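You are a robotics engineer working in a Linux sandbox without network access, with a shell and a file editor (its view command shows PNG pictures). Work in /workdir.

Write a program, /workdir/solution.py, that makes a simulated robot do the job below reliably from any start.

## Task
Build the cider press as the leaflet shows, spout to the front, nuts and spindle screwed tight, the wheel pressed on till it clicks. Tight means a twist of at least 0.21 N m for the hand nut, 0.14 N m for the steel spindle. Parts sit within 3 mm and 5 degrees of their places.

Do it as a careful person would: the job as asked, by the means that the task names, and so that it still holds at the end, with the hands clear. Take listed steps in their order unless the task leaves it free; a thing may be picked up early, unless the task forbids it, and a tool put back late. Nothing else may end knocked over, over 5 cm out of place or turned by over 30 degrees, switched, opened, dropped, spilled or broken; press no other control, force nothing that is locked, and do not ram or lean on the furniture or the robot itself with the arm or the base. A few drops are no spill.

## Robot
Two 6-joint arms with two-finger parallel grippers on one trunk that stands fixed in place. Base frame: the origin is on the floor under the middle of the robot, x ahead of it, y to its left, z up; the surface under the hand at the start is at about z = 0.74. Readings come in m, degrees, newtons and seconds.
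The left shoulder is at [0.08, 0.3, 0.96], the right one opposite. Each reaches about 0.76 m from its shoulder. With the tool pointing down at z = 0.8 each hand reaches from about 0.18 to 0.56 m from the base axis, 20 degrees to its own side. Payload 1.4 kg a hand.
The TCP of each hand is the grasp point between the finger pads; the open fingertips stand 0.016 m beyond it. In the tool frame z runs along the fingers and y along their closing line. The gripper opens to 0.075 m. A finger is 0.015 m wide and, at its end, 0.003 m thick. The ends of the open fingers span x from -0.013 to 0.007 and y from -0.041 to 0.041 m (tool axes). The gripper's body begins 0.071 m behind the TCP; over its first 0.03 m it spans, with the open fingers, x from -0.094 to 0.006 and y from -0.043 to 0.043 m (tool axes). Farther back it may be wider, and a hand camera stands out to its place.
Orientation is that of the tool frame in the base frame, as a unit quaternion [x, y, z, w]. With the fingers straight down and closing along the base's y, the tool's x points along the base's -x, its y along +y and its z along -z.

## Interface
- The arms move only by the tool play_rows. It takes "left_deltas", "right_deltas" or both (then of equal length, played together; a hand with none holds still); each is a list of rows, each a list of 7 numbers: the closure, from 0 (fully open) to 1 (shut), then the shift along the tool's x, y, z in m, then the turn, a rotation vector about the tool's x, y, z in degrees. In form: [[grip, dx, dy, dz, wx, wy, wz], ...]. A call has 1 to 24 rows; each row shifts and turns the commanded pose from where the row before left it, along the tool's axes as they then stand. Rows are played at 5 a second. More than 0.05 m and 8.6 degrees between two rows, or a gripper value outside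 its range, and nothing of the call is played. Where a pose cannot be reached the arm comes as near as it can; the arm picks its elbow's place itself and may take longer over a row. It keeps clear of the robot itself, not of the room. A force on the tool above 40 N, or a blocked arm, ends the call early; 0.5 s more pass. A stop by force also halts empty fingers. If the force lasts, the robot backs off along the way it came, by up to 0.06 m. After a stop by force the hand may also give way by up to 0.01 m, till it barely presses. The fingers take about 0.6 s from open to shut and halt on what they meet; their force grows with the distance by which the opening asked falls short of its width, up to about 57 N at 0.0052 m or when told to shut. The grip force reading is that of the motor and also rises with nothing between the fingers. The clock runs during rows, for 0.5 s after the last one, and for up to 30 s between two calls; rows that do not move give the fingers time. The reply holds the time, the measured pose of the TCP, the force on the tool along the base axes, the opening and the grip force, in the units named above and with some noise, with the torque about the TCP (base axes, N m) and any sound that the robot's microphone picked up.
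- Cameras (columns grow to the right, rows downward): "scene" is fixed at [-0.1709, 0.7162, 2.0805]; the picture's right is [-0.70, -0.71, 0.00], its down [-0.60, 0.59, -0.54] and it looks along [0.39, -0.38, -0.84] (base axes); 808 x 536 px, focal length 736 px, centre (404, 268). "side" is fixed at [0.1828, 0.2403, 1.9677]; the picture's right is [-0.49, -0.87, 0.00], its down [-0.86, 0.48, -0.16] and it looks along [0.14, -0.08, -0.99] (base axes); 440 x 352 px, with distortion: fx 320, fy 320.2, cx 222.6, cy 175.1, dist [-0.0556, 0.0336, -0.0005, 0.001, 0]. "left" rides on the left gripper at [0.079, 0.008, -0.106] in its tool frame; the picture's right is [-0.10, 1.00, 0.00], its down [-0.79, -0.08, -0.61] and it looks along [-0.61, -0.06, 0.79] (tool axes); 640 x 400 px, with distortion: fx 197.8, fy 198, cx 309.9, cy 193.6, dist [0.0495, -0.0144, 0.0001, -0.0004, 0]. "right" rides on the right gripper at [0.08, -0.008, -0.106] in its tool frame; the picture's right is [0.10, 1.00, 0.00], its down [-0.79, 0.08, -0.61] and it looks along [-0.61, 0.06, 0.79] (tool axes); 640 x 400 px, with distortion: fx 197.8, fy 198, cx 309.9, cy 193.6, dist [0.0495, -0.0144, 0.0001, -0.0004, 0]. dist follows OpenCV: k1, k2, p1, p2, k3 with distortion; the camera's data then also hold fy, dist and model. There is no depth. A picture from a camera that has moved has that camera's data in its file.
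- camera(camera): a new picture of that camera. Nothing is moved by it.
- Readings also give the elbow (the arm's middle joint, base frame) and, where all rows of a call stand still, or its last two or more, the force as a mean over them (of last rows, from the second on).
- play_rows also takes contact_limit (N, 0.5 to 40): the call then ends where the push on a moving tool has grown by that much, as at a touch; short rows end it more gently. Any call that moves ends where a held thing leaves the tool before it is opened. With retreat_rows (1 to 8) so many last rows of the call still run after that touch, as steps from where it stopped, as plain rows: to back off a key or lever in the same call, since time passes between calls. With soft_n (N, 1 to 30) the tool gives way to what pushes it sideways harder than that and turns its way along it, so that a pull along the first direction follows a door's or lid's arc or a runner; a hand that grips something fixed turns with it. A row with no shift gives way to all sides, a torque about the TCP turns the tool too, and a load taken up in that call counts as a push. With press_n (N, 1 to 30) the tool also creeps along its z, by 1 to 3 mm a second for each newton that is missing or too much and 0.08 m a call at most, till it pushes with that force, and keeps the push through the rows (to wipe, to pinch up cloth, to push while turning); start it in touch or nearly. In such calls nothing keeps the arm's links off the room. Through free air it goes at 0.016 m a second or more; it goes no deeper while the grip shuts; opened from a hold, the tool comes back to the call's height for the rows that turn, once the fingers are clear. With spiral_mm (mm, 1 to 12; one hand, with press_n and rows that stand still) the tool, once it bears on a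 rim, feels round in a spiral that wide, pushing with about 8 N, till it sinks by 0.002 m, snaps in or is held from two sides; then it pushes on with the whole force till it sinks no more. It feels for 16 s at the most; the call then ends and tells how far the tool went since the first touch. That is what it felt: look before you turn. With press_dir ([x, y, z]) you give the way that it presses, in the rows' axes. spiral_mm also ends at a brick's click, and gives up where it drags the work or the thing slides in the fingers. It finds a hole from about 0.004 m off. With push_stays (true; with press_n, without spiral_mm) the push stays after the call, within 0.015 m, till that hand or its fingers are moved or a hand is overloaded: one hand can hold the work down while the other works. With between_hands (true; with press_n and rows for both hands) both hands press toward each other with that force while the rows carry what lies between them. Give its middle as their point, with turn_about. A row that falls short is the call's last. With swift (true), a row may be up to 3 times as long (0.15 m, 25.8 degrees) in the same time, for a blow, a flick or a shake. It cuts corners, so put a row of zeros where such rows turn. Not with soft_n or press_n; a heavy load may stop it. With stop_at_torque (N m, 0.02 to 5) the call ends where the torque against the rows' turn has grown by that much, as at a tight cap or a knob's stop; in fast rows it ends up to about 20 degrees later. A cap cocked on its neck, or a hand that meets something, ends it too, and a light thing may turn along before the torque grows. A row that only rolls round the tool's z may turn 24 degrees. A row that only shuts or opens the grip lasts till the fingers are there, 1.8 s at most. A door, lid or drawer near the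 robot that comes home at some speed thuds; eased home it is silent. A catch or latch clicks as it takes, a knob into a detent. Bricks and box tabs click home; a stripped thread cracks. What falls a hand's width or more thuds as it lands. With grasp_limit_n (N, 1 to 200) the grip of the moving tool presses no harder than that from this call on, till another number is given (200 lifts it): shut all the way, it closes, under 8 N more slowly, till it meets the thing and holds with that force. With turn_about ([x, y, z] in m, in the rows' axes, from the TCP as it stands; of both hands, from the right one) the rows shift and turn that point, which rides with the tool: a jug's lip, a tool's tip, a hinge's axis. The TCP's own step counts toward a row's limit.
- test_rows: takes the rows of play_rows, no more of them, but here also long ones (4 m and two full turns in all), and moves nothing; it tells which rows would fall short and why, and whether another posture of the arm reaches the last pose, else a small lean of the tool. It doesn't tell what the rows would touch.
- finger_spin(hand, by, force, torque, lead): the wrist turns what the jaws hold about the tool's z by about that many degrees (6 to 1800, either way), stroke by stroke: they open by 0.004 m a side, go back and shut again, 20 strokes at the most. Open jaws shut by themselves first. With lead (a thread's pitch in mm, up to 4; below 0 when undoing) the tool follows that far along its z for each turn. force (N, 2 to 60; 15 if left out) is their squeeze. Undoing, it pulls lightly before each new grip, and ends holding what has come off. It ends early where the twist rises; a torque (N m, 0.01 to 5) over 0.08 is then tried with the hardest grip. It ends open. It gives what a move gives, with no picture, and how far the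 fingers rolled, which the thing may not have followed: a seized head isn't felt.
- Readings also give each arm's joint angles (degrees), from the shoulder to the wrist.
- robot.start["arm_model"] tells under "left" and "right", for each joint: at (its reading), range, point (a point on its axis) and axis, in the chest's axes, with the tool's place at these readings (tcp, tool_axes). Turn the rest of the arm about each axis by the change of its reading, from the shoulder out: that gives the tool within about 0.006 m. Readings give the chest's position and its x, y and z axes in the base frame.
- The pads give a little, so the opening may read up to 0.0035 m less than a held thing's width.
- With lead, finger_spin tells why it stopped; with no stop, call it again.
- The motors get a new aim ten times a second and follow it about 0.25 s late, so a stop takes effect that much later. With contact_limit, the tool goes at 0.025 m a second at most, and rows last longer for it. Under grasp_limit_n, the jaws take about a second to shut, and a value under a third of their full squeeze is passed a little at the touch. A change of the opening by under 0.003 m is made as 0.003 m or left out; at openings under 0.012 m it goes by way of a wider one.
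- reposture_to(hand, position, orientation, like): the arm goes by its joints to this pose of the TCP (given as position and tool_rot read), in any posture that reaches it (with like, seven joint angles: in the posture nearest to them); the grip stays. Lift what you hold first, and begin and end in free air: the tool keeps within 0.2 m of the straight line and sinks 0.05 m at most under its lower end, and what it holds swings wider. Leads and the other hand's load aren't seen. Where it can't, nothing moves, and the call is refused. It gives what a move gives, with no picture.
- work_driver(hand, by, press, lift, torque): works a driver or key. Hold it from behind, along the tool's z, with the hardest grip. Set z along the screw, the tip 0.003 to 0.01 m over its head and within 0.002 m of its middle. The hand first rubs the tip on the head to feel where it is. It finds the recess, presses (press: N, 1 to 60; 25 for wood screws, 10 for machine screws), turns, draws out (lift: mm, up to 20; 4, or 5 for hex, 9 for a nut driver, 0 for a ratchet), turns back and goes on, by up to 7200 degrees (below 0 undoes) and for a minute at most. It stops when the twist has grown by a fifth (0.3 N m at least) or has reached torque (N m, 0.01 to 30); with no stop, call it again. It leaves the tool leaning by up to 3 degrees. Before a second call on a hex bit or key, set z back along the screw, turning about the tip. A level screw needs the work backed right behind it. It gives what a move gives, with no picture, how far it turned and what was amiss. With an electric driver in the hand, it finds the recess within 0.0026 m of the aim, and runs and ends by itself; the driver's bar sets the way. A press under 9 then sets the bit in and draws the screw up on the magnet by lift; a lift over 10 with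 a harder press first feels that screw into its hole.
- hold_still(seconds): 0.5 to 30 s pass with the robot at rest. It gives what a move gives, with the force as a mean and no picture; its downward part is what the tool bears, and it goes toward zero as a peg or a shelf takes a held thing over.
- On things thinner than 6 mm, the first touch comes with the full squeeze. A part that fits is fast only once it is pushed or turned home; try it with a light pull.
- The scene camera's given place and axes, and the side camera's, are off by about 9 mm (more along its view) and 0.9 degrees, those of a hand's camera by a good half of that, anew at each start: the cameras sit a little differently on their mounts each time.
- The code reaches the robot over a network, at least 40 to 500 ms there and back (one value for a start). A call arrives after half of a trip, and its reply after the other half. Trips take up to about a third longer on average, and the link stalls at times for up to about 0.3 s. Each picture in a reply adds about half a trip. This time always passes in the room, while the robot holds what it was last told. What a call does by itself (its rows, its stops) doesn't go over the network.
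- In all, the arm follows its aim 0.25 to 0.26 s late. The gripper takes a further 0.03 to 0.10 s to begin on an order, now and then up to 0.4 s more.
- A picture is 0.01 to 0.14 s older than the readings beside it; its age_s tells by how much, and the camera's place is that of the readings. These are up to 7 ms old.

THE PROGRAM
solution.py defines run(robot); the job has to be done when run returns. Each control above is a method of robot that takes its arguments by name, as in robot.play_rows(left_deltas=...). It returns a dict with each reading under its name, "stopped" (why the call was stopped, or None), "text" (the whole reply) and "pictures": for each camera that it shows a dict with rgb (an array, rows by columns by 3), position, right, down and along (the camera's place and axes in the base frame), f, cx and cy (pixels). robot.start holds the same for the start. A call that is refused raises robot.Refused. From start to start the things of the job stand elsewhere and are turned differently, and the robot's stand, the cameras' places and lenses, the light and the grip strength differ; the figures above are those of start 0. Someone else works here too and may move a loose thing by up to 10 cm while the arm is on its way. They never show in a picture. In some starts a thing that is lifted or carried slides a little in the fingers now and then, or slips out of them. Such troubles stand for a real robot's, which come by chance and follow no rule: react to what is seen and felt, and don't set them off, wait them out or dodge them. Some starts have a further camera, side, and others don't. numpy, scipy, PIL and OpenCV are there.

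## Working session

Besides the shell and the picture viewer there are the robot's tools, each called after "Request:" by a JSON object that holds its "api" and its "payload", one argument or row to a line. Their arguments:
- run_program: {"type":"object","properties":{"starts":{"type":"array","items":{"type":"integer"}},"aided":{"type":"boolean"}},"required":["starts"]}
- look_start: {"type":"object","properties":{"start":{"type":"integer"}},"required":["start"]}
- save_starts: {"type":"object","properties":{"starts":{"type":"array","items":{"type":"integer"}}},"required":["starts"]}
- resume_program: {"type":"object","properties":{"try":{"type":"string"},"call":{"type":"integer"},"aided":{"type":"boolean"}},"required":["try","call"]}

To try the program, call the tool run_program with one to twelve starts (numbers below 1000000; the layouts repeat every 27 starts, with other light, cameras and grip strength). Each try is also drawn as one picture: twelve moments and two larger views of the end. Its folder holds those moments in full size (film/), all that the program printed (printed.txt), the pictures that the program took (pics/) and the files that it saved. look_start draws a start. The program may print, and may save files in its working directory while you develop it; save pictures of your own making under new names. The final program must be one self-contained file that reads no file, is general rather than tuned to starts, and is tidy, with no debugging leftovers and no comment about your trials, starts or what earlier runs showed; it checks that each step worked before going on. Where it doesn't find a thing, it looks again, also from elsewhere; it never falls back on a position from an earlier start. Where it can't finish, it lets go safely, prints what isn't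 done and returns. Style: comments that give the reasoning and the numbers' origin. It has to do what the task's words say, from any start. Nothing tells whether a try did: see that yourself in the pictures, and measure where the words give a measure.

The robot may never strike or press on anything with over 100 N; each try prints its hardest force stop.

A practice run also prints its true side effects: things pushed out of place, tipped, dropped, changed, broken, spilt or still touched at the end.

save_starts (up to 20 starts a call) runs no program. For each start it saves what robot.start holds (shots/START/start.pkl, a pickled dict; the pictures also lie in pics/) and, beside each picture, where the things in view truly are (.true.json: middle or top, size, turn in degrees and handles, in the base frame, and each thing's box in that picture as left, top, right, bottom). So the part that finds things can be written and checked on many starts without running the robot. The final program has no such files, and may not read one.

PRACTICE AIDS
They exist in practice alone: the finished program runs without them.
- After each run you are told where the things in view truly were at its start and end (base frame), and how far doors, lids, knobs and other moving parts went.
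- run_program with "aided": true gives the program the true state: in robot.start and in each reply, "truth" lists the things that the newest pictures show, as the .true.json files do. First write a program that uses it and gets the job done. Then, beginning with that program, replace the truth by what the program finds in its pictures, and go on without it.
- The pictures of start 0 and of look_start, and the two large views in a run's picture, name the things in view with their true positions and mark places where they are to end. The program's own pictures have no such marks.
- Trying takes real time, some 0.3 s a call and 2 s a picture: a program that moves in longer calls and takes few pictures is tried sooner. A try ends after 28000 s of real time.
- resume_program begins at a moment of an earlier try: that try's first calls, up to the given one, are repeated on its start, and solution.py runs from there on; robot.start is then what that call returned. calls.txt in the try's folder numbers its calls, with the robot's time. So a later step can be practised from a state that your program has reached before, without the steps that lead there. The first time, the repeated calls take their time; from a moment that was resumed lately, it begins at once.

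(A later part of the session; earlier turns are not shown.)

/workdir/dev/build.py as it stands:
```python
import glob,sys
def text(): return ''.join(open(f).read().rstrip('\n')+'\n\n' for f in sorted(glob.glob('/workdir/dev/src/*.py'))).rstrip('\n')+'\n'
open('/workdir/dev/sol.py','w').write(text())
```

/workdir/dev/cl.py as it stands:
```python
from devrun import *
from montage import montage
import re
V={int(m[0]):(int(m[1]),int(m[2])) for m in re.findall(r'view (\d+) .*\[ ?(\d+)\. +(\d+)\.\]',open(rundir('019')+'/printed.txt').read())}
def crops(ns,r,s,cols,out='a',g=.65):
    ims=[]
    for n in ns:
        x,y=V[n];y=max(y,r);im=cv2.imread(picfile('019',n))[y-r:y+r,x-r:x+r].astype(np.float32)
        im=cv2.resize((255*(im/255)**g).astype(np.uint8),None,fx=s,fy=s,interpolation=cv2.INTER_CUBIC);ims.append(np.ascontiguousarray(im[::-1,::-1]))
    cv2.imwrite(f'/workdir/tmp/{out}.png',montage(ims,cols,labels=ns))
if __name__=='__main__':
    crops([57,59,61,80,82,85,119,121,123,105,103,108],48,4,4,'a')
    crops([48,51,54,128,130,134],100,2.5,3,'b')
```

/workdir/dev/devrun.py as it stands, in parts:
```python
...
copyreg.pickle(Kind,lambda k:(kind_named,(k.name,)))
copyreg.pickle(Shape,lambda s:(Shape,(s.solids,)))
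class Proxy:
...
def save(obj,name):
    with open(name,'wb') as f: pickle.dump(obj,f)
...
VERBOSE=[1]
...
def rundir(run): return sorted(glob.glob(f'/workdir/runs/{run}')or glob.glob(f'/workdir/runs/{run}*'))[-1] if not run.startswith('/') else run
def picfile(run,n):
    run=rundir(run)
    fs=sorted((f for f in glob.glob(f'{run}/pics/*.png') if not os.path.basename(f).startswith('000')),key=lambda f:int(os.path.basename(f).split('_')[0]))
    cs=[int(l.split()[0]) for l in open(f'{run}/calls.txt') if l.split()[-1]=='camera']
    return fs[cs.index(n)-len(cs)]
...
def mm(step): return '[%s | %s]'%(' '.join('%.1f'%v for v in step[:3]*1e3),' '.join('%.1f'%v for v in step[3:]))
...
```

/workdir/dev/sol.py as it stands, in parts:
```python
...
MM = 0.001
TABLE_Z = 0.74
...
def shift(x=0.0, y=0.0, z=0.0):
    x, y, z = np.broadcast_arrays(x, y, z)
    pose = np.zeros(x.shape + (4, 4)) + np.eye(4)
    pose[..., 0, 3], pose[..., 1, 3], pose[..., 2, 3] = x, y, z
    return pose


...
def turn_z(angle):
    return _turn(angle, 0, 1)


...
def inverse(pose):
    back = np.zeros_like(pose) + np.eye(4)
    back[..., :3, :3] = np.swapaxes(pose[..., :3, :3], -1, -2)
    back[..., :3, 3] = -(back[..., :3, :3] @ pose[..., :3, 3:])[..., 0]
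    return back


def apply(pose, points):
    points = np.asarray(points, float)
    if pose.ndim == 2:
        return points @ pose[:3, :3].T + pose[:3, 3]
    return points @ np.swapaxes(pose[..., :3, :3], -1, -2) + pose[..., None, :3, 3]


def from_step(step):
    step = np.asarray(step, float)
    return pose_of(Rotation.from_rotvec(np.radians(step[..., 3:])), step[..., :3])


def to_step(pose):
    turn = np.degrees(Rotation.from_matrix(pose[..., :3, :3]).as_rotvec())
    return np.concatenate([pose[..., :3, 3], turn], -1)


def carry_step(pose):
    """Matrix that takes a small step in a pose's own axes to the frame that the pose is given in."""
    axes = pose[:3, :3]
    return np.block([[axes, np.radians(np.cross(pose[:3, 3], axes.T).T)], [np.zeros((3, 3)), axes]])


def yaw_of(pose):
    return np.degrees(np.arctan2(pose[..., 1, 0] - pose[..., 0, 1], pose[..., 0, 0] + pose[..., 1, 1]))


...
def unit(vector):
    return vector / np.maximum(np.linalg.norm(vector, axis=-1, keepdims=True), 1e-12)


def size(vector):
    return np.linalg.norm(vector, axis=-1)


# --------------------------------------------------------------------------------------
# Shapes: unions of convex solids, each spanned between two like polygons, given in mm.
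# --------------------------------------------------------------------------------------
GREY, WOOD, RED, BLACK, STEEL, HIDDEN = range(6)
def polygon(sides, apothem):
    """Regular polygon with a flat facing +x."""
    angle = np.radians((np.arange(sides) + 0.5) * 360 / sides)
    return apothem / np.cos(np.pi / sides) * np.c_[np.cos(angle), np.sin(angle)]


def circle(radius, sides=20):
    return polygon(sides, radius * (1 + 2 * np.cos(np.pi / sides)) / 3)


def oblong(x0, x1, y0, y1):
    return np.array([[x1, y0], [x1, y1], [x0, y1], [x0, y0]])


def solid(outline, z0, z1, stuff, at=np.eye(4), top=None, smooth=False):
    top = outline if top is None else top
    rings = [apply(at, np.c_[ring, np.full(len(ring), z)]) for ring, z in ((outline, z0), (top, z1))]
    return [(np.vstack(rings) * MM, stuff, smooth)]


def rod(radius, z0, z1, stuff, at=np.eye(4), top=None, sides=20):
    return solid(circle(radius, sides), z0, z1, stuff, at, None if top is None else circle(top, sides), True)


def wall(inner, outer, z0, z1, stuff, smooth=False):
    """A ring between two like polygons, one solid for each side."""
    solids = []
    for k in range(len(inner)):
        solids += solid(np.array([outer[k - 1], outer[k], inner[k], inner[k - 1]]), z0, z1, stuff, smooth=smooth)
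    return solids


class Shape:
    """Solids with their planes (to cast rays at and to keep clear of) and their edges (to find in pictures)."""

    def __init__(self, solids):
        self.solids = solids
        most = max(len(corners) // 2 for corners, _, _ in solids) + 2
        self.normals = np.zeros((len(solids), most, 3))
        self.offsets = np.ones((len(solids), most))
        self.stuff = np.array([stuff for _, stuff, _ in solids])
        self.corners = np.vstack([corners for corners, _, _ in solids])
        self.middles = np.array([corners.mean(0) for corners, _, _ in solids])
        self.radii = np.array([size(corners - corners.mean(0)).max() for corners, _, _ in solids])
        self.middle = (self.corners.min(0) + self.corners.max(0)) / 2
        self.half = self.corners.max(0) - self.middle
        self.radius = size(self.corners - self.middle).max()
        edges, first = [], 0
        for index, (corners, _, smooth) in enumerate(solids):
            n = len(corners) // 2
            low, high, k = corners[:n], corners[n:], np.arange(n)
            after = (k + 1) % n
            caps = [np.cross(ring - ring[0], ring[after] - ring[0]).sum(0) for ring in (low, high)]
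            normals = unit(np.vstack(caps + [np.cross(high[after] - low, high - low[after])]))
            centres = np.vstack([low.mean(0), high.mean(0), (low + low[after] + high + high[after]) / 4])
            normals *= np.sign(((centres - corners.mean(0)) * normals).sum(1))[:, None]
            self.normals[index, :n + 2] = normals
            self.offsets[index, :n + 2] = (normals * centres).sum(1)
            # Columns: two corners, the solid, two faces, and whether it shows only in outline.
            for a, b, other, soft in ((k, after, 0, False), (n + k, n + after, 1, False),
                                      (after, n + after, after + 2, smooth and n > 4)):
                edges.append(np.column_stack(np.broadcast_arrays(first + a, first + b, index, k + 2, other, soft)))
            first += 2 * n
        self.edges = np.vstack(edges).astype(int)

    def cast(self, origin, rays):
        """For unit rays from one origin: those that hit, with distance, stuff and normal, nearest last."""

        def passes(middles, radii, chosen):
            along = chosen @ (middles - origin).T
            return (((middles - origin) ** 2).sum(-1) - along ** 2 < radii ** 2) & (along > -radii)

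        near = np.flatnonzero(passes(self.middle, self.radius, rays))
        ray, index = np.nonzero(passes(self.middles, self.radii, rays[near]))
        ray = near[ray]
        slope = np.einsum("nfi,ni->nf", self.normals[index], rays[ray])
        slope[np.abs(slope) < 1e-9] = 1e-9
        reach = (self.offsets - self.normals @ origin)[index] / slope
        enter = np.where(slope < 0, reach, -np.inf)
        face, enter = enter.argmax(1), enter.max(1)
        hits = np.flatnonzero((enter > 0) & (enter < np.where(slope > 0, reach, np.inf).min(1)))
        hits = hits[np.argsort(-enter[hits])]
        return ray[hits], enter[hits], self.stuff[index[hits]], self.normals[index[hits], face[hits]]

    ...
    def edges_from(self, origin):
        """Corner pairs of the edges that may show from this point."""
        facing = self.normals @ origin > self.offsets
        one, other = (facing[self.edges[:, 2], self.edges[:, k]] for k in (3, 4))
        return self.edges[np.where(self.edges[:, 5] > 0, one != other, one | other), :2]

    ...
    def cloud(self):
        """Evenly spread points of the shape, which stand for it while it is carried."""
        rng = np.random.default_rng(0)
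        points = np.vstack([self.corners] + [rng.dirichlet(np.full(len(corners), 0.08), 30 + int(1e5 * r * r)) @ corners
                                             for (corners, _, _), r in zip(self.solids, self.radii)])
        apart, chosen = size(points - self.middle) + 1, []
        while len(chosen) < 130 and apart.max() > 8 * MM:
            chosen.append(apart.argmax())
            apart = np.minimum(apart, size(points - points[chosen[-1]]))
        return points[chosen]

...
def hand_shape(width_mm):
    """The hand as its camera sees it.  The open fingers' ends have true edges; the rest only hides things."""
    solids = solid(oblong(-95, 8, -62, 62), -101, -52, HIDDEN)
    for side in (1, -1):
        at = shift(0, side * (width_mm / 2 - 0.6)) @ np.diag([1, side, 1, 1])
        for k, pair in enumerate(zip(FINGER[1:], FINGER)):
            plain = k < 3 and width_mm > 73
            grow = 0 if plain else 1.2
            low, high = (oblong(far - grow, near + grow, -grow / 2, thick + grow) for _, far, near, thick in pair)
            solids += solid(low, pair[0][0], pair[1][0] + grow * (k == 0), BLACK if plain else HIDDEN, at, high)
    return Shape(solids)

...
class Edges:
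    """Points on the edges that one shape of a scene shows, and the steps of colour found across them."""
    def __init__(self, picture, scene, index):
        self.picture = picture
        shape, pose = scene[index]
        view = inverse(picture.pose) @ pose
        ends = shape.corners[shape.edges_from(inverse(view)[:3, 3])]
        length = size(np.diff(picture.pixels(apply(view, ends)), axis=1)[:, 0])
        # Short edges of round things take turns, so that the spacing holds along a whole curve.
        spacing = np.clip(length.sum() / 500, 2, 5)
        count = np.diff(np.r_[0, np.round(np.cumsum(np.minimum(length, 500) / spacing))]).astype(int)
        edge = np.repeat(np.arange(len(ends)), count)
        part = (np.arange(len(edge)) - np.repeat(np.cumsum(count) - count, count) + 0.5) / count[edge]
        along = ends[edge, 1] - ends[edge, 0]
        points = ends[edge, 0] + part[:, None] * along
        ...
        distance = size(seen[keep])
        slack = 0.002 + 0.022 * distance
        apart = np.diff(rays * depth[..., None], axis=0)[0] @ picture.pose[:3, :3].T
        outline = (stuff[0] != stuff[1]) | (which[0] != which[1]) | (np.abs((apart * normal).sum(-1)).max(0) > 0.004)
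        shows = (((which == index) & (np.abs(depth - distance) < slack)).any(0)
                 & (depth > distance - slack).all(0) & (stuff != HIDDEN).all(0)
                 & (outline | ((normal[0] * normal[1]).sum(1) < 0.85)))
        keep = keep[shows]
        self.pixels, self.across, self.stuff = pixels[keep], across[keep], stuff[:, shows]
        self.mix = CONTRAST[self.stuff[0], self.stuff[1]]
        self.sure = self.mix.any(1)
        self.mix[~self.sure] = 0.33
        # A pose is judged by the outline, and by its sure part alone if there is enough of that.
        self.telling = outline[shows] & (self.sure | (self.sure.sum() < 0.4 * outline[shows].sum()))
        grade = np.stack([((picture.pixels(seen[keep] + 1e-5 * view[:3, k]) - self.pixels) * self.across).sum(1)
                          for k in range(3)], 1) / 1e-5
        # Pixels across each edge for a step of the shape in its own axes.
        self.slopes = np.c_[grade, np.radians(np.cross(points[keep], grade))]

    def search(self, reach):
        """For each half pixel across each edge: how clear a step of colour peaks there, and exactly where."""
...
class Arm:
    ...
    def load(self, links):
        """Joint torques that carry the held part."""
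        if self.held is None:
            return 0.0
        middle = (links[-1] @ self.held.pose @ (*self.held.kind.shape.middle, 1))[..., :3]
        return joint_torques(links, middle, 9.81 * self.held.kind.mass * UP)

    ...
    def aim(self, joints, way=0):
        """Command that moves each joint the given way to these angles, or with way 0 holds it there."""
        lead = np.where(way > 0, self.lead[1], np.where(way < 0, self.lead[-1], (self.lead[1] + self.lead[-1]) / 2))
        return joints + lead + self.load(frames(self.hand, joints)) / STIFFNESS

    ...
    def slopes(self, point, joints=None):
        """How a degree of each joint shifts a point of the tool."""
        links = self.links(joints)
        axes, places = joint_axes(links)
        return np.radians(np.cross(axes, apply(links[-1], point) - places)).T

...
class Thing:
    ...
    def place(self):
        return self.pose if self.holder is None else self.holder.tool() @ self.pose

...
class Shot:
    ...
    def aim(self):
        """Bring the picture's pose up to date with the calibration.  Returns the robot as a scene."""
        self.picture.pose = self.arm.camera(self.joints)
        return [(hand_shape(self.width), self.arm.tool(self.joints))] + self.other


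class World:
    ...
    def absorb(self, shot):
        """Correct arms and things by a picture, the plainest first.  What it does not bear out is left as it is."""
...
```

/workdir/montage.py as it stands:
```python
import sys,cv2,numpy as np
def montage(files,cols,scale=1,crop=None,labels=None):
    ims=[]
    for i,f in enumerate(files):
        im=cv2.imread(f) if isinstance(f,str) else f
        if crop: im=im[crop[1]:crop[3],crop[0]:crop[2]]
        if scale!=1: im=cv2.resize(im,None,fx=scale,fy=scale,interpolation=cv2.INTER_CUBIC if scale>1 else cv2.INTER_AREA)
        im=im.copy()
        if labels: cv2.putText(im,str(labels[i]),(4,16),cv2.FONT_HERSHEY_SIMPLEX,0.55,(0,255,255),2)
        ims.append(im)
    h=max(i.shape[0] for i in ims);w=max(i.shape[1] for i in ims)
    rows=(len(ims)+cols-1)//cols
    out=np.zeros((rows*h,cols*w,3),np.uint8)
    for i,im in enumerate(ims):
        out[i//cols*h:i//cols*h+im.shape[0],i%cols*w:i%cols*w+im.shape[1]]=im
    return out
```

View /workdir/tmp/a.png

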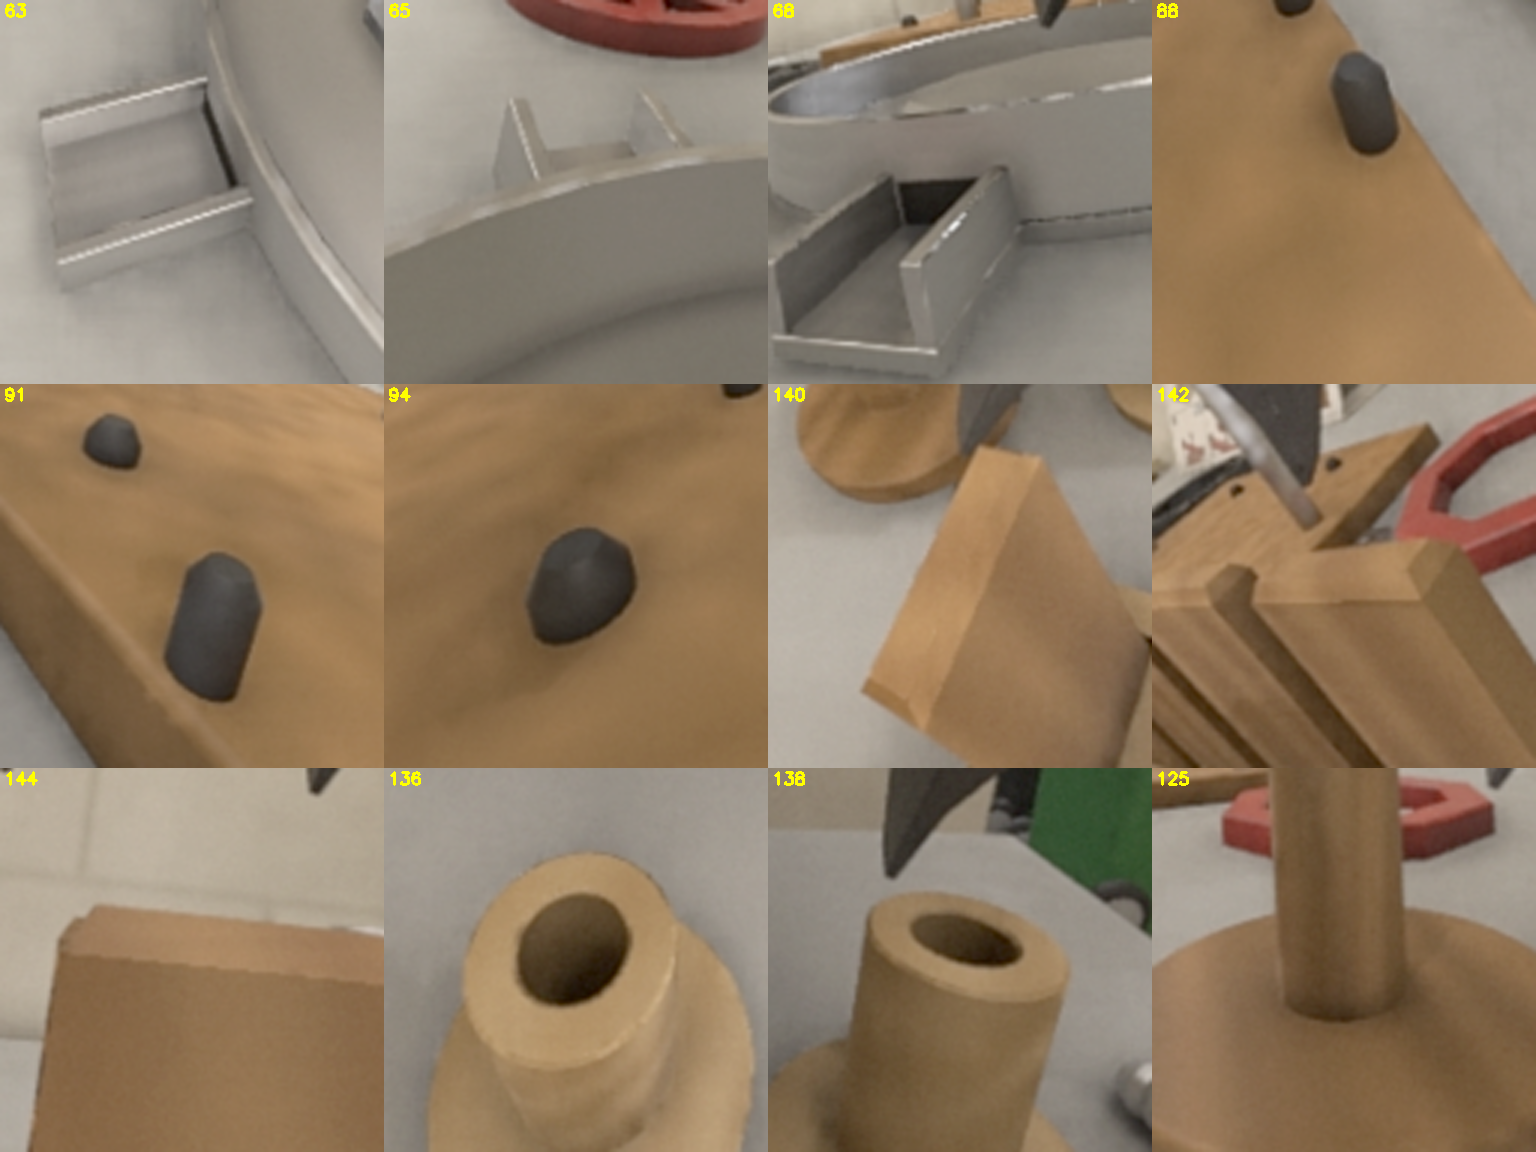

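View /workdir/tmp/b.png

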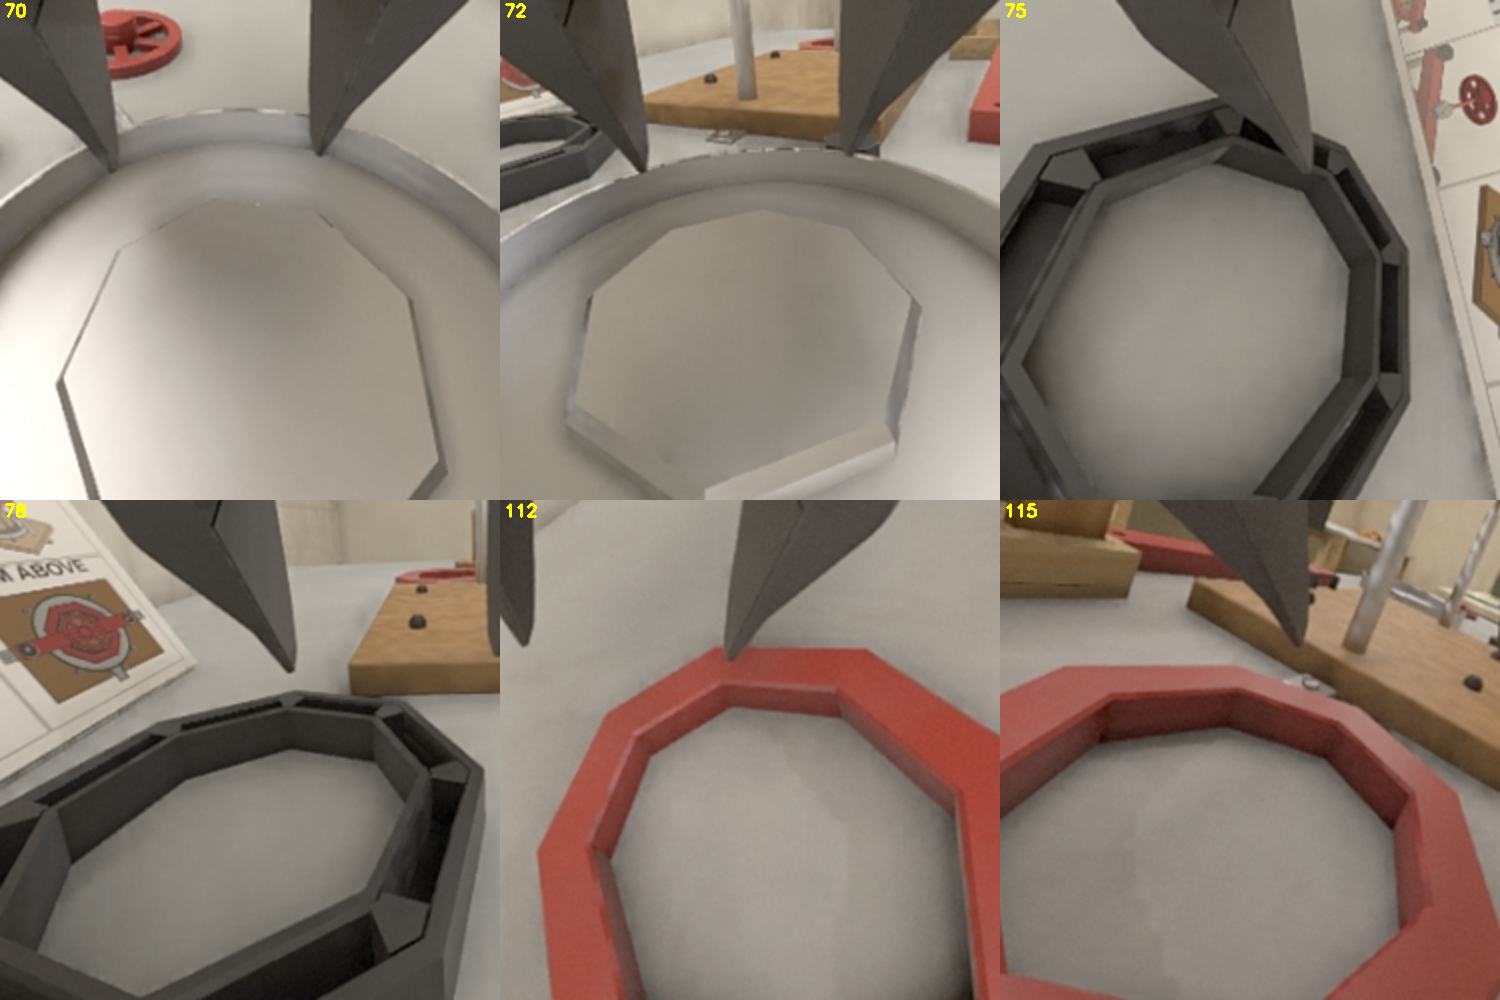

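```bash
cd /workdir; cp dev/sol.py dev/sol1.py; python - <<'E'
p='dev/src/10_geometry.py';s=open(p).read()
s=s.replace("# Shapes: unions of convex solids, each spanned between two like polygons, given in mm.","# Shapes: unions of convex solids, each spanned through a stack of like polygons, given in mm.")
a=s.index("def oblong(");b=s.index("def wall(")
s=s[:a]+'''def oblong(x0, x1, y0, y1):
    return np.array([[x1, y0], [x1, y1], [x0, y1], [x0, y0]])


def stack(levels, stuff, at=np.eye(4), smooth=False):
    """A solid through (polygon, height) pairs.  A smooth one has no creases between its sides."""
    return [(np.array([apply(at, np.c_[ring, np.full(len(ring), z)]) for ring, z in levels]) * MM, stuff, smooth)]


def solid(outline, z0, z1, stuff, at=np.eye(4), smooth=False):
    return stack([(outline, z0), (outline, z1)], stuff, at, smooth)


def turned(profile, stuff, at=np.eye(4), sides=20):
    return stack([(circle(radius, sides), z) for radius, z in profile], stuff, at, True)


def rod(radius, z0, z1, stuff, at=np.eye(4), sides=20):
    return turned([(radius, z0), (radius, z1)], stuff, at, sides)


def board(x, y, z, bevel):
    """A piece of wood, twice x by twice y, with its corners and upper edges broken."""
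    def outline(inward):
        quarter = np.array([[x - inward, y - bevel - 0.4 * inward], [x - bevel - 0.4 * inward, y - inward]])
        half = np.vstack([quarter, quarter[::-1] * [-1, 1]])
        return np.vstack([half, -half])

    return stack([(outline(0), 0), (outline(0), z - bevel), (outline(bevel), z)], WOOD, smooth=True)


'''+s[b:]
a=s.index("        self.solids = solids\n");b=s.index("    def cast(")
s=s[:a]+'''        self.solids = solids
        most = max(rings[1:, :, 0].size for rings, _, _ in solids) + 2
        self.normals = np.zeros((len(solids), most, 3))
        self.offsets = np.ones((len(solids), most))
        self.stuff = np.array([stuff for _, stuff, _ in solids])
        self.lumps = [rings.reshape(-1, 3) for rings, _, _ in solids]
        self.corners = np.vstack(self.lumps)
        self.middles = np.array([corners.mean(0) for corners in self.lumps])
        self.radii = np.array([size(corners - corners.mean(0)).max() for corners in self.lumps])
        self.middle = (self.corners.min(0) + self.corners.max(0)) / 2
        self.half = self.corners.max(0) - self.middle
        self.radius = size(self.corners - self.middle).max()
        edges, first = [], 0
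        for index, (rings, _, smooth) in enumerate(solids):
            after = np.roll(rings, -1, 1)
            caps = np.cross(rings - rings[:, :1], after - rings[:, :1]).sum(1)[[0, -1]]
            normals = unit(np.vstack([caps, *np.cross(after[1:] - rings[:-1], rings[1:] - after[:-1])]))
            centres = np.vstack([rings.mean(1)[[0, -1]], *(rings[:-1] + rings[1:] + after[:-1] + after[1:]) / 4])
            normals *= np.sign(((centres - self.middles[index]) * normals).sum(1))[:, None]
            self.normals[index, :len(normals)] = normals
            self.offsets[index, :len(normals)] = (normals * centres).sum(1)
            count = rings.shape[1]
            corner = first + np.arange(len(rings) * count).reshape(-1, count)
            side = corner[:-1] - first + 2
            below, above = np.vstack([np.zeros(count, int), side]), np.vstack([side, np.ones(count, int)])
            # Columns: two corners, the solid, two faces, and whether it shows only in outline.
            for columns in ((corner, np.roll(corner, -1, 1), index, below, above,
                             (normals[below] * normals[above]).sum(-1) > 0.5),
                            (corner[:-1], corner[1:], index, side, np.roll(side, 1, 1), smooth and count > 4)):
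                edges.append(np.stack(np.broadcast_arrays(*columns), -1).reshape(-1, 6))
            first += corner.size
        self.edges = np.vstack(edges).astype(int)

'''+s[b:]
s=s.replace("for (corners, _, _), r in zip(self.solids, self.radii)])","for corners, r in zip(self.lumps, self.radii)])")
open(p,'w').write(s)
p='dev/src/20_robot.py';s=open(p).read()
s=s.replace("solids += solid(low, pair[0][0], pair[1][0] + grow * (k == 0), BLACK if plain else HIDDEN, at, high)","solids += stack([(low, pair[0][0]), (high, pair[1][0] + grow * (k == 0))], BLACK if plain else HIDDEN, at)")
open(p,'w').write(s)
p='dev/src/40_vision.py';s=open(p).read()
s=s.replace("""        self.sure = self.mix.any(1)
        self.mix[~self.sure] = 0.33
""","""        # Polished steel can mirror the wood beside it, so that pair is not counted on.
        self.sure = self.mix.any(1) & ~np.isin(self.stuff, (STEEL, WOOD)).all(0)
        self.mix[~self.mix.any(1)] = 0.33
""")
open(p,'w').write(s)
p='dev/devrun.py';s=open(p).read()
s=s.replace("copyreg.pickle(Shape,lambda s:(Shape,(s.solids,)))","""_si=Shape.__init__
Shape.__init__=lambda s,solids:_si(s,[(c if c.ndim==3 else c.reshape(2,-1,3),a,b) for c,a,b in solids])
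copyreg.pickle(Shape,lambda s:(Shape,(s.solids,)))""")
open(p,'w').write(s)
E
cat > dev/fit2.py <<'E'
"""Bundle adjustment of the shape parameters on saved pictures."""
from devrun import *
import inspect,scipy.sparse as sp,scipy.sparse.linalg as spl
VERBOSE[0]=0
src=inspect.getsource(sol.Edges).replace("ends = shape.corners[shape.edges_from(inverse(view)[:3, 3])]","ids = shape.edges_from(inverse(view)[:3, 3]); ends = shape.corners[ids]").replace("        self.pixels, self.across, self.stuff","        self.ids, self.part = ids[edge][keep], part[keep]\n        self.pixels, self.across, self.stuff")
ns=dict(vars(sol));exec(src,ns);E2=ns['Edges']
F=0.03
P=dict(
 base=dict(x=112,y=148,top=22,bev=1.5,rody=122.4,rodr=8,sh=166,thr=3.8,tip=205,tipc=1,pinx=104.3,piny=19.5,pinr=5,pinz=34,pint=39,pintr=1.5,peg=73,pegr=6.5,pegz=25,pegt=30,pegtr=2.5),
 rack=dict(x=112.2,y=46.2,top=30,bev=1),
 cup=dict(R=28.3,h=8,r=14.3,top=50,bore=7.7),
 pan=dict(ri=92.7,ro=(95,.15),h=(24,.4),fl=3,bo=49.7,bz=5.5,bt=47.5,bh=9,sx=127.6,sy=12.1,sw=2,sf=2.5,sh=14),
 ring=dict(i=50.4,si=54.2,so=65.9,o=(70.5,.2),h=(20,.3),sl=20.3,fl=(4,.01)),
 stave=dict(x=(20,.15),y=(5,.15),z=95,h=(100,.2),t=3),
 hoop=dict(i=50.3,o=(71.5,.25),h=(17.7,.3)),
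 ram=dict(R=(49,.2),h=14,bev=1.5,r=14,cz=109,cr=14.4,top=(116,.3)),
 beam=dict(x=(138,.25),y=(16,.25),h=(22,.3),hx=122.4,hr=4.3,cr=5.5),
 nut=dict(a=14.8,z0=3,z1=18,c=1,h=(19,.3),cr=11,hr=4),
 spindle=dict(r=5.7,c=1,z0=46.2,a=(13,.2),z1=63.5,pr=3.9,top=(78.8,.4)),
 wheel=dict(ri=35,ro=44.1,h=10,hr=12.8,hh=24,bev=1.2,sw=3.9,s0=1,s1=8))
def shape(name,p):
    g=type('P',(),p)
    if name=='base':
        S=board(g.x,g.y,g.top,g.bev)
        for s in (1,-1):
            S+=rod(g.rodr,g.top,g.sh,STEEL,shift(0,s*g.rody))+turned([(g.thr,g.sh),(g.thr,g.tip-g.tipc),(g.thr-g.tipc,g.tip)],STEEL,shift(0,s*g.rody),12)
            S+=turned([(g.pinr,g.top),(g.pinr,g.pinz),(g.pintr,g.pint)],BLACK,shift(-g.pinx,s*g.piny),12)
            for x in (1,-1): S+=turned([(g.pegr,g.top),(g.pegr,g.pegz),(g.pegtr,g.pegt)],BLACK,shift(x*g.peg,s*g.peg),12)
        return S
    if name=='rack': return board(g.x,g.y,g.top,g.bev)
    if name=='cup': return rod(g.R,0,g.h,WOOD)+rod(g.r,g.h,g.top,WOOD)+rod(g.bore,g.top-.5,g.top+.1,HIDDEN)
    if name=='pan':
        return (wall(circle(g.ri,48),circle(g.ro,48),0,g.h,STEEL,True)+rod(g.ri+.3,0,g.fl,STEEL,sides=24)+stack([(polygon(8,g.bo),g.fl),(polygon(8,g.bo),g.bz),(polygon(8,g.bt),g.bh)],STEEL)
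          +solid(oblong(-g.sx,-94,-g.sy,g.sy),0,g.sf,STEEL)+solid(oblong(-g.sx,-94,-g.sy,g.sw-g.sy),g.sf,g.sh,STEEL)+solid(oblong(-g.sx,-94,g.sy-g.sw,g.sy),g.sf,g.sh,STEEL))
    if name=='ring':
        i,si,so,o=(polygon(8,a) for a in (g.i,g.si,g.so,g.o));S=wall(i,si,0,g.h,BLACK)+wall(so,o,0,g.h,BLACK)+wall(si,so,0,g.fl,BLACK)
        end=np.array([[g.si,g.sl],[g.so,g.sl],so[0]]);bt=np.vstack([end,(end[1::-1]*[1,-1])@turn_z(45)[:2,:2].T])
        for k in range(8): S+=solid(bt,g.fl,g.h,BLACK,turn_z(45*k))
        return S
    if name=='stave': return stack([(oblong(-g.x,g.x,-g.y,g.y),0),(oblong(-g.x,g.x,-g.y,g.y),g.z),(oblong(-g.x,g.x,-g.t,g.t),g.h)],WOOD)
    if name=='hoop': return wall(polygon(8,g.i),polygon(8,g.o),0,g.h,RED)
    if name=='ram': return turned([(g.R,0),(g.R,g.h-g.bev),(g.R-g.bev,g.h)],WOOD,sides=32)+rod(g.r,g.h,g.cz,WOOD)+rod(g.cr,g.cz,g.top,STEEL)
    if name=='beam':
        S=solid(oblong(-g.x,g.x,-g.y,g.y),0,g.h,RED)
        for x,r in ((-g.hx,g.hr),(0,g.cr),(g.hx,g.hr)): S+=rod(r,-.05,g.h+.05,BLACK,shift(x),sides=12)
        return S
    if name=='nut': return rod(g.cr,0,g.z0,BLACK)+stack([(polygon(8,g.a),g.z0),(polygon(8,g.a),g.z1),(polygon(8,g.a-g.c),g.h)],BLACK)
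    if name=='spindle': return turned([(g.r-g.c,0),(g.r,g.c),(g.r,g.z0)],STEEL,sides=12)+solid(polygon(6,g.a),g.z0,g.z1,STEEL)+rod(g.pr,g.z1,g.top,STEEL,sides=12)
    if name=='wheel':
        S=wall(circle(g.ri,24),circle(g.ro,24),0,g.h,RED,True)+turned([(g.hr,0),(g.hr,g.hh-g.bev),(g.hr-g.bev,g.hh)],RED)
        for k in range(6): S+=solid(oblong(10,36,-g.sw,g.sw),g.s0,g.s1,RED,turn_z(60*k))
        return S
P0={n:{k:(v if isinstance(v,tuple) else (v,2.5)) for k,v in d.items()} for n,d in P.items()}
def gather(lists):
    shots=[];objs=[]
    for run,ns in lists:
        ns=ns or sorted(int(os.path.basename(f)[:4]) for f in glob.glob(rundir(run)+'/st/*.pkl'))
        for n in ns:
            w,s=load(run,n);w.absorb(s);robot=s.aim();ids=[]
            if len(w.things)<20: continue
            for k,t in enumerate(w.things):
                pose=t.place();key=(k,run,n) if t.holder else None
                for i,o in enumerate(objs):
                    if key is None and o['key'] is None and o['k']==k and size(o['pose'][:3,3]-pose[:3,3])<.012: ids.append(i);break
                else: ids.append(len(objs));objs.append(dict(k=k,key=key,name=t.kind.name,pose=pose.copy()))
            s.picture.rgb=s.picture.rgb.astype(np.float16);shots.append(dict(run=run,n=n,pic=s.picture,cam0=s.picture.pose.copy(),robot=[(sh.solids,inverse(s.picture.pose)@p) for sh,p in robot],ids=ids))
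    for o in objs:
        o['sig']=np.array([.004,.004,.004,3,3,3])
        if o['key'] is None and o['name']!='spindle':
            z=o['pose'][2,3];on_table=z<TABLE_Z+.004
            o['pose']=shift(*o['pose'][:2,3],TABLE_Z if on_table else z)@turn_z(yaw_of(o['pose']));o['sig']=np.array([.004,.004,1e-5 if on_table else .003,.01,.01,3]) if o['name']!='stave' else np.array([.004,.004,.003,.5,.5,3])
            if o['name']=='stave' and z<TABLE_Z+.012: o['pose'][2,3]=TABLE_Z+.008;o['sig'][2]=.0002
        o['pose0']=o['pose'].copy()
    return shots,objs
def bundle(shots,objs,vals,blurs):
    keys=[(n,k) for n in vals for k in vals[n]];pi={k:i for i,k in enumerate(keys)};nP=len(keys);N=nP+6*len(shots)+6*len(objs)
    for blur in blurs:
        SH={n:Shape(shape(n,vals[n])) for n in vals}
        D={n:np.array([(np.vstack([r.reshape(-1,3) for r,_,_ in shape(n,{**vals[n],k:vals[n][k]+.1})])-SH[n].corners)/.1 for k in vals[n]]) for n in vals}
        H=np.zeros((N,N));g=np.zeros(N);stat={n:[] for n in vals}
        for si,s in enumerate(shots):
            pic=s['pic'];rgb=pic.rgb;pic.rgb=rgb.astype(np.float32);scene=[(SH[objs[i]['name']],objs[i]['pose']) for i in s['ids']]+[(Shape(so),pic.pose@p) for so,p in s['robot']]
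            for k,i in enumerate(s['ids']):
                o=objs[i];n=o['name']
                if SH[n].radius/size(apply(o['pose'],SH[n].middle)-pic.pose[:3,3])<.05: continue
                e=E2(pic,scene,k)
                if len(e.pixels)<6: continue
                gr=size(e.slopes[:,:3])*1e-3;bl=np.maximum(.7,blur*np.maximum(gr,.5))
                clear,places=e.search(int(np.clip(3*bl.max(),4,16)));r=np.arange(len(clear));j=(clear*np.exp(-.5*(places/bl[:,None])**2)).argmax(1);m,st=places[r,j],clear[r,j]
                w=st*np.where(e.sure,1,.4)/(1+(m/bl)**2)**2*.5;stat[n]+=list(zip(m[e.sure|(n in('pan','spindle'))],st[e.sure|(n in('pan','spindle'))]))
                Jp=np.einsum('pnc,nc->np',D[n][:,e.ids[:,0]]*(1-e.part[:,None])+D[n][:,e.ids[:,1]]*e.part[:,None],e.slopes[:,:3])
                J=np.c_[Jp,-e.slopes@carry_step(inverse(o['pose'])@pic.pose),e.slopes]
                idx=np.r_[[pi[n,k] for k in vals[n]],nP+6*si+np.arange(6),nP+6*len(shots)+6*i+np.arange(6)]
                H[np.ix_(idx,idx)]+=J.T*w@J;g[idx]+=J.T@(w*m)
            pic.rgb=rgb
        sig=np.r_[[P0[n][k][1] for n,k in keys],np.tile([.0015,.0015,.0015,.35,.35,.35],len(shots)),np.concatenate([o['sig'] for o in objs])]
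        dev=np.r_[[vals[n][k]-P0[n][k][0] for n,k in keys],np.concatenate([to_step(inverse(s['cam0'])@s['pic'].pose) for s in shots]),np.concatenate([to_step(inverse(o['pose0'])@o['pose']) for o in objs])]
        A=H*sig*sig[:,None]+np.eye(N);d=sig*np.linalg.solve(A,g*sig-dev/sig);sd=sig*np.sqrt(np.diag(np.linalg.inv(A)))
        for (n,k),i in pi.items(): vals[n][k]+=np.clip(d[i],-1.5,1.5)
        for si,s in enumerate(shots): s['pic'].pose=s['pic'].pose@from_step(d[nP+6*si:][:6])
        for i,o in enumerate(objs): o['pose']=o['pose']@from_step(d[nP+6*len(shots)+6*i:][:6])
        print('blur',blur,'step %.2f'%np.abs(d[:nP]).max(),' '.join('%s %.0f%%'%(n,100*np.mean([(abs(m)<.7)&(s>.22) for m,s in v])) for n,v in stat.items() if v),flush=True)
    for n in vals: print(n,' '.join('%s=%.1f%s'%(k,v,'?' if sd[pi[n,k]]>.4 else '') for k,v in vals[n].items()))
if __name__=='__main__':
    if os.path.exists('/workdir/tmp/fit2.pkl') and len(sys.argv)<2:
        shots,objs,old=pickle.load(open('/workdir/tmp/fit2.pkl','rb'));blurs=(1,.8,.7,.6)
    else: shots,objs=gather([('019',None),('014',None),('018',[152,154,159,162,169,178,186,189,194])]);old={};blurs=(2.5,2,1.5,1.2,1,.8)
    vals={n:{k:old.get(n,{}).get(k,v[0]) for k,v in d.items()} for n,d in P0.items()}
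    print(len(shots),len(objs));bundle(shots,objs,vals,blurs);save((shots,objs,vals),'/workdir/tmp/fit2.pkl')
    for o in objs:
        if o['key'] is None: print(o['name'],mm(to_step(o['pose'])),end='; ')
E
cd dev; python build.py; time python fit2.py new
```

```text
69 41
blur 2.5 step 2.11 base 53% rack 61% cup 44% pan 28% ring 57% stave 51% hoop 42% ram 69% beam 39% nut 37% spindle 17% wheel 33%
blur 2 step 0.98 base 88% rack 90% cup 81% pan 40% ring 75% stave 73% hoop 84% ram 90% beam 81% nut 72% spindle 29% wheel 83%
blur 1.5 step 0.54 base 89% rack 93% cup 87% pan 47% ring 75% stave 76% hoop 90% ram 90% beam 82% nut 84% spindle 37% wheel 85%
blur 1.2 step 0.35 base 90% rack 94% cup 88% pan 50% ring 75% stave 79% hoop 91% ram 90% beam 82% nut 84% spindle 40% wheel 87%
blur 1 step 0.17 base 90% rack 95% cup 88% pan 53% ring 76% stave 80% hoop 93% ram 90% beam 82% nut 85% spindle 42% wheel 88%
blur 0.8 step 0.14 base 91% rack 95% cup 88% pan 56% ring 76% stave 80% hoop 93% ram 90% beam 82% nut 85% spindle 43% wheel 88%
base x=111.3 y=146.6 top=21.2 bev=0.2 rody=122.0 rodr=8.0 sh=165.1 thr=3.6 tip=204.3? tipc=2.3? pinx=104.4 piny=19.5 pinr=5.0 pinz=34.5 pint=37.6? pintr=2.9? peg=72.9 pegr=6.9 pegz=25.8 pegt=30.3 pegtr=4.3
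rack x=112.3 y=46.2 top=29.7 bev=1.0
cup R=28.2 h=6.8 r=14.0 top=48.9 bore=8.3?
pan ri=92.3 ro=94.7 h=22.9 fl=3.4 bo=49.6 bz=7.1? bt=47.1 bh=11.8 sx=127.4 sy=12.6 sw=2.4 sf=2.0 sh=13.9
ring i=50.4 si=54.5 so=65.9 o=70.3 h=19.9 sl=20.3 fl=4.0
stave x=20.0 y=5.1 z=93.1 h=99.6 t=3.8
hoop i=50.4 o=71.6 h=16.1
ram R=48.5 h=14.6 bev=-0.0 r=13.9 cz=107.1 cr=14.2 top=115.4
beam x=138.0 y=16.0 h=21.8 hx=122.2 hr=4.0 cr=5.9
nut a=14.9 z0=5.6 z1=17.8 c=2.1? h=18.8 cr=9.6 hr=4.0?
spindle r=4.7 c=2.8? z0=49.4? a=13.0 z1=65.3? pr=4.0 top=78.6
wheel ri=35.0 ro=44.0 h=9.0 hr=13.0 hh=23.2 bev=0.7? sw=3.8 s0=0.9 s1=7.2
base [502.7 101.7 740.0 | 0.0 0.0 -0.0]; rack [331.8 -184.6 740.0 | 0.0 0.0 89.9]; stave [357.1 -265.6 747.8 | 0.0 -0.2 90.0]; stave [307.0 -265.7 747.9 | -0.3 -0.2 90.0]; stave [356.7 -211.7 748.0 | 0.2 0.1 90.3]; stave [306.8 -211.6 748.0 | -0.1 -0.2 90.2]; stave [356.7 -157.8 748.0 | -0.0 0.2 90.0]; stave [306.7 -157.8 748.0 | -0.1 0.1 90.2]; stave [356.9 -103.8 748.0 | -0.1 -0.1 90.2]; stave [306.6 -103.9 747.9 | 0.0 -0.1 89.9]; beam [318.8 82.1 740.0 | -0.0 0.0 86.5]; hoop [544.9 -155.4 740.0 | -0.0 -0.0 25.8]; ring [624.0 356.6 740.0 | -0.0 -0.0 29.6]; ram [468.6 -352.4 740.0 | 0.0 0.0 -0.0]; wheel [443.3 615.4 740.0 | 0.0 -0.0 11.4]; cup [367.7 -383.7 740.0 | -0.0 0.0 0.0]; nut [336.9 550.1 740.0 | 0.0 -0.0 -0.8]; nut [399.5 282.0 740.0 | -0.0 -0.0 23.4]; pan [397.8 405.9 740.0 | 0.0 0.0 -87.1]; spindle [316.8 -401.4 745.4 | -53.5 -69.5 -60.4]; pan [504.3 100.9 762.2 | -0.0 0.0 -0.4]; ring [503.9 99.9 765.1 | -0.0 0.0 -0.0]; stave [563.7 98.6 769.3 | -0.0 -0.1 89.5]; 
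real	0m48.797s
user	1m5.841s
sys	0m0.366s
```

```bash
cd /workdir/dev; cat > fv.py <<'E'
from fit2 import *
from montage import montage
from cl import V
shots,objs,vals=pickle.load(open('/workdir/tmp/fit2.pkl','rb'));SH={n:Shape(shape(n,vals[n])) for n in vals}
def over(run,n,c,r,sc,g=.65):
    s=[s for s in shots if s['run']==run and s['n']==n][0];pic=s['pic'];scene=[(SH[objs[i]['name']],objs[i]['pose']) for i in s['ids']]+[(Shape(so),pic.pose@p) for so,p in s['robot']]
    x,y=c;y=max(y,r);im=cv2.imread(picfile(run,n)).astype(np.float32);im=cv2.resize((255*(im/255)**g).astype(np.uint8),None,fx=sc,fy=sc,interpolation=cv2.INTER_CUBIC)
    for k in range(len(s['ids'])):
        e=Edges(pic,scene,k)
        for (u,v),su in zip((e.pixels+.5)*sc-.5,e.sure): cv2.circle(im,(int(round(u*8)),int(round(v*8))),8,(0,255,0) if su else (255,0,255),-1,cv2.LINE_AA,3)
    return np.ascontiguousarray(im[int((y-r)*sc):int((y+r)*sc),int((x-r)*sc):int((x+r)*sc)][::-1,::-1])
def sheet(items,cols,out='a'):
    cv2.imwrite(f'/workdir/tmp/{out}.png',montage([over('019',n,V[n],r,500/2/r) for n,r in items],cols,labels=[n for n,r in items]))
if __name__=='__main__':
    a=list(map(int,sys.argv[1:]));sheet(list(zip(a[::2],a[1::2])),3)
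E
python fv.py 63 62 68 100 72 125 117 125 61 50 85 50 130 100 134 100 91 100
```

```text
(no output)
```

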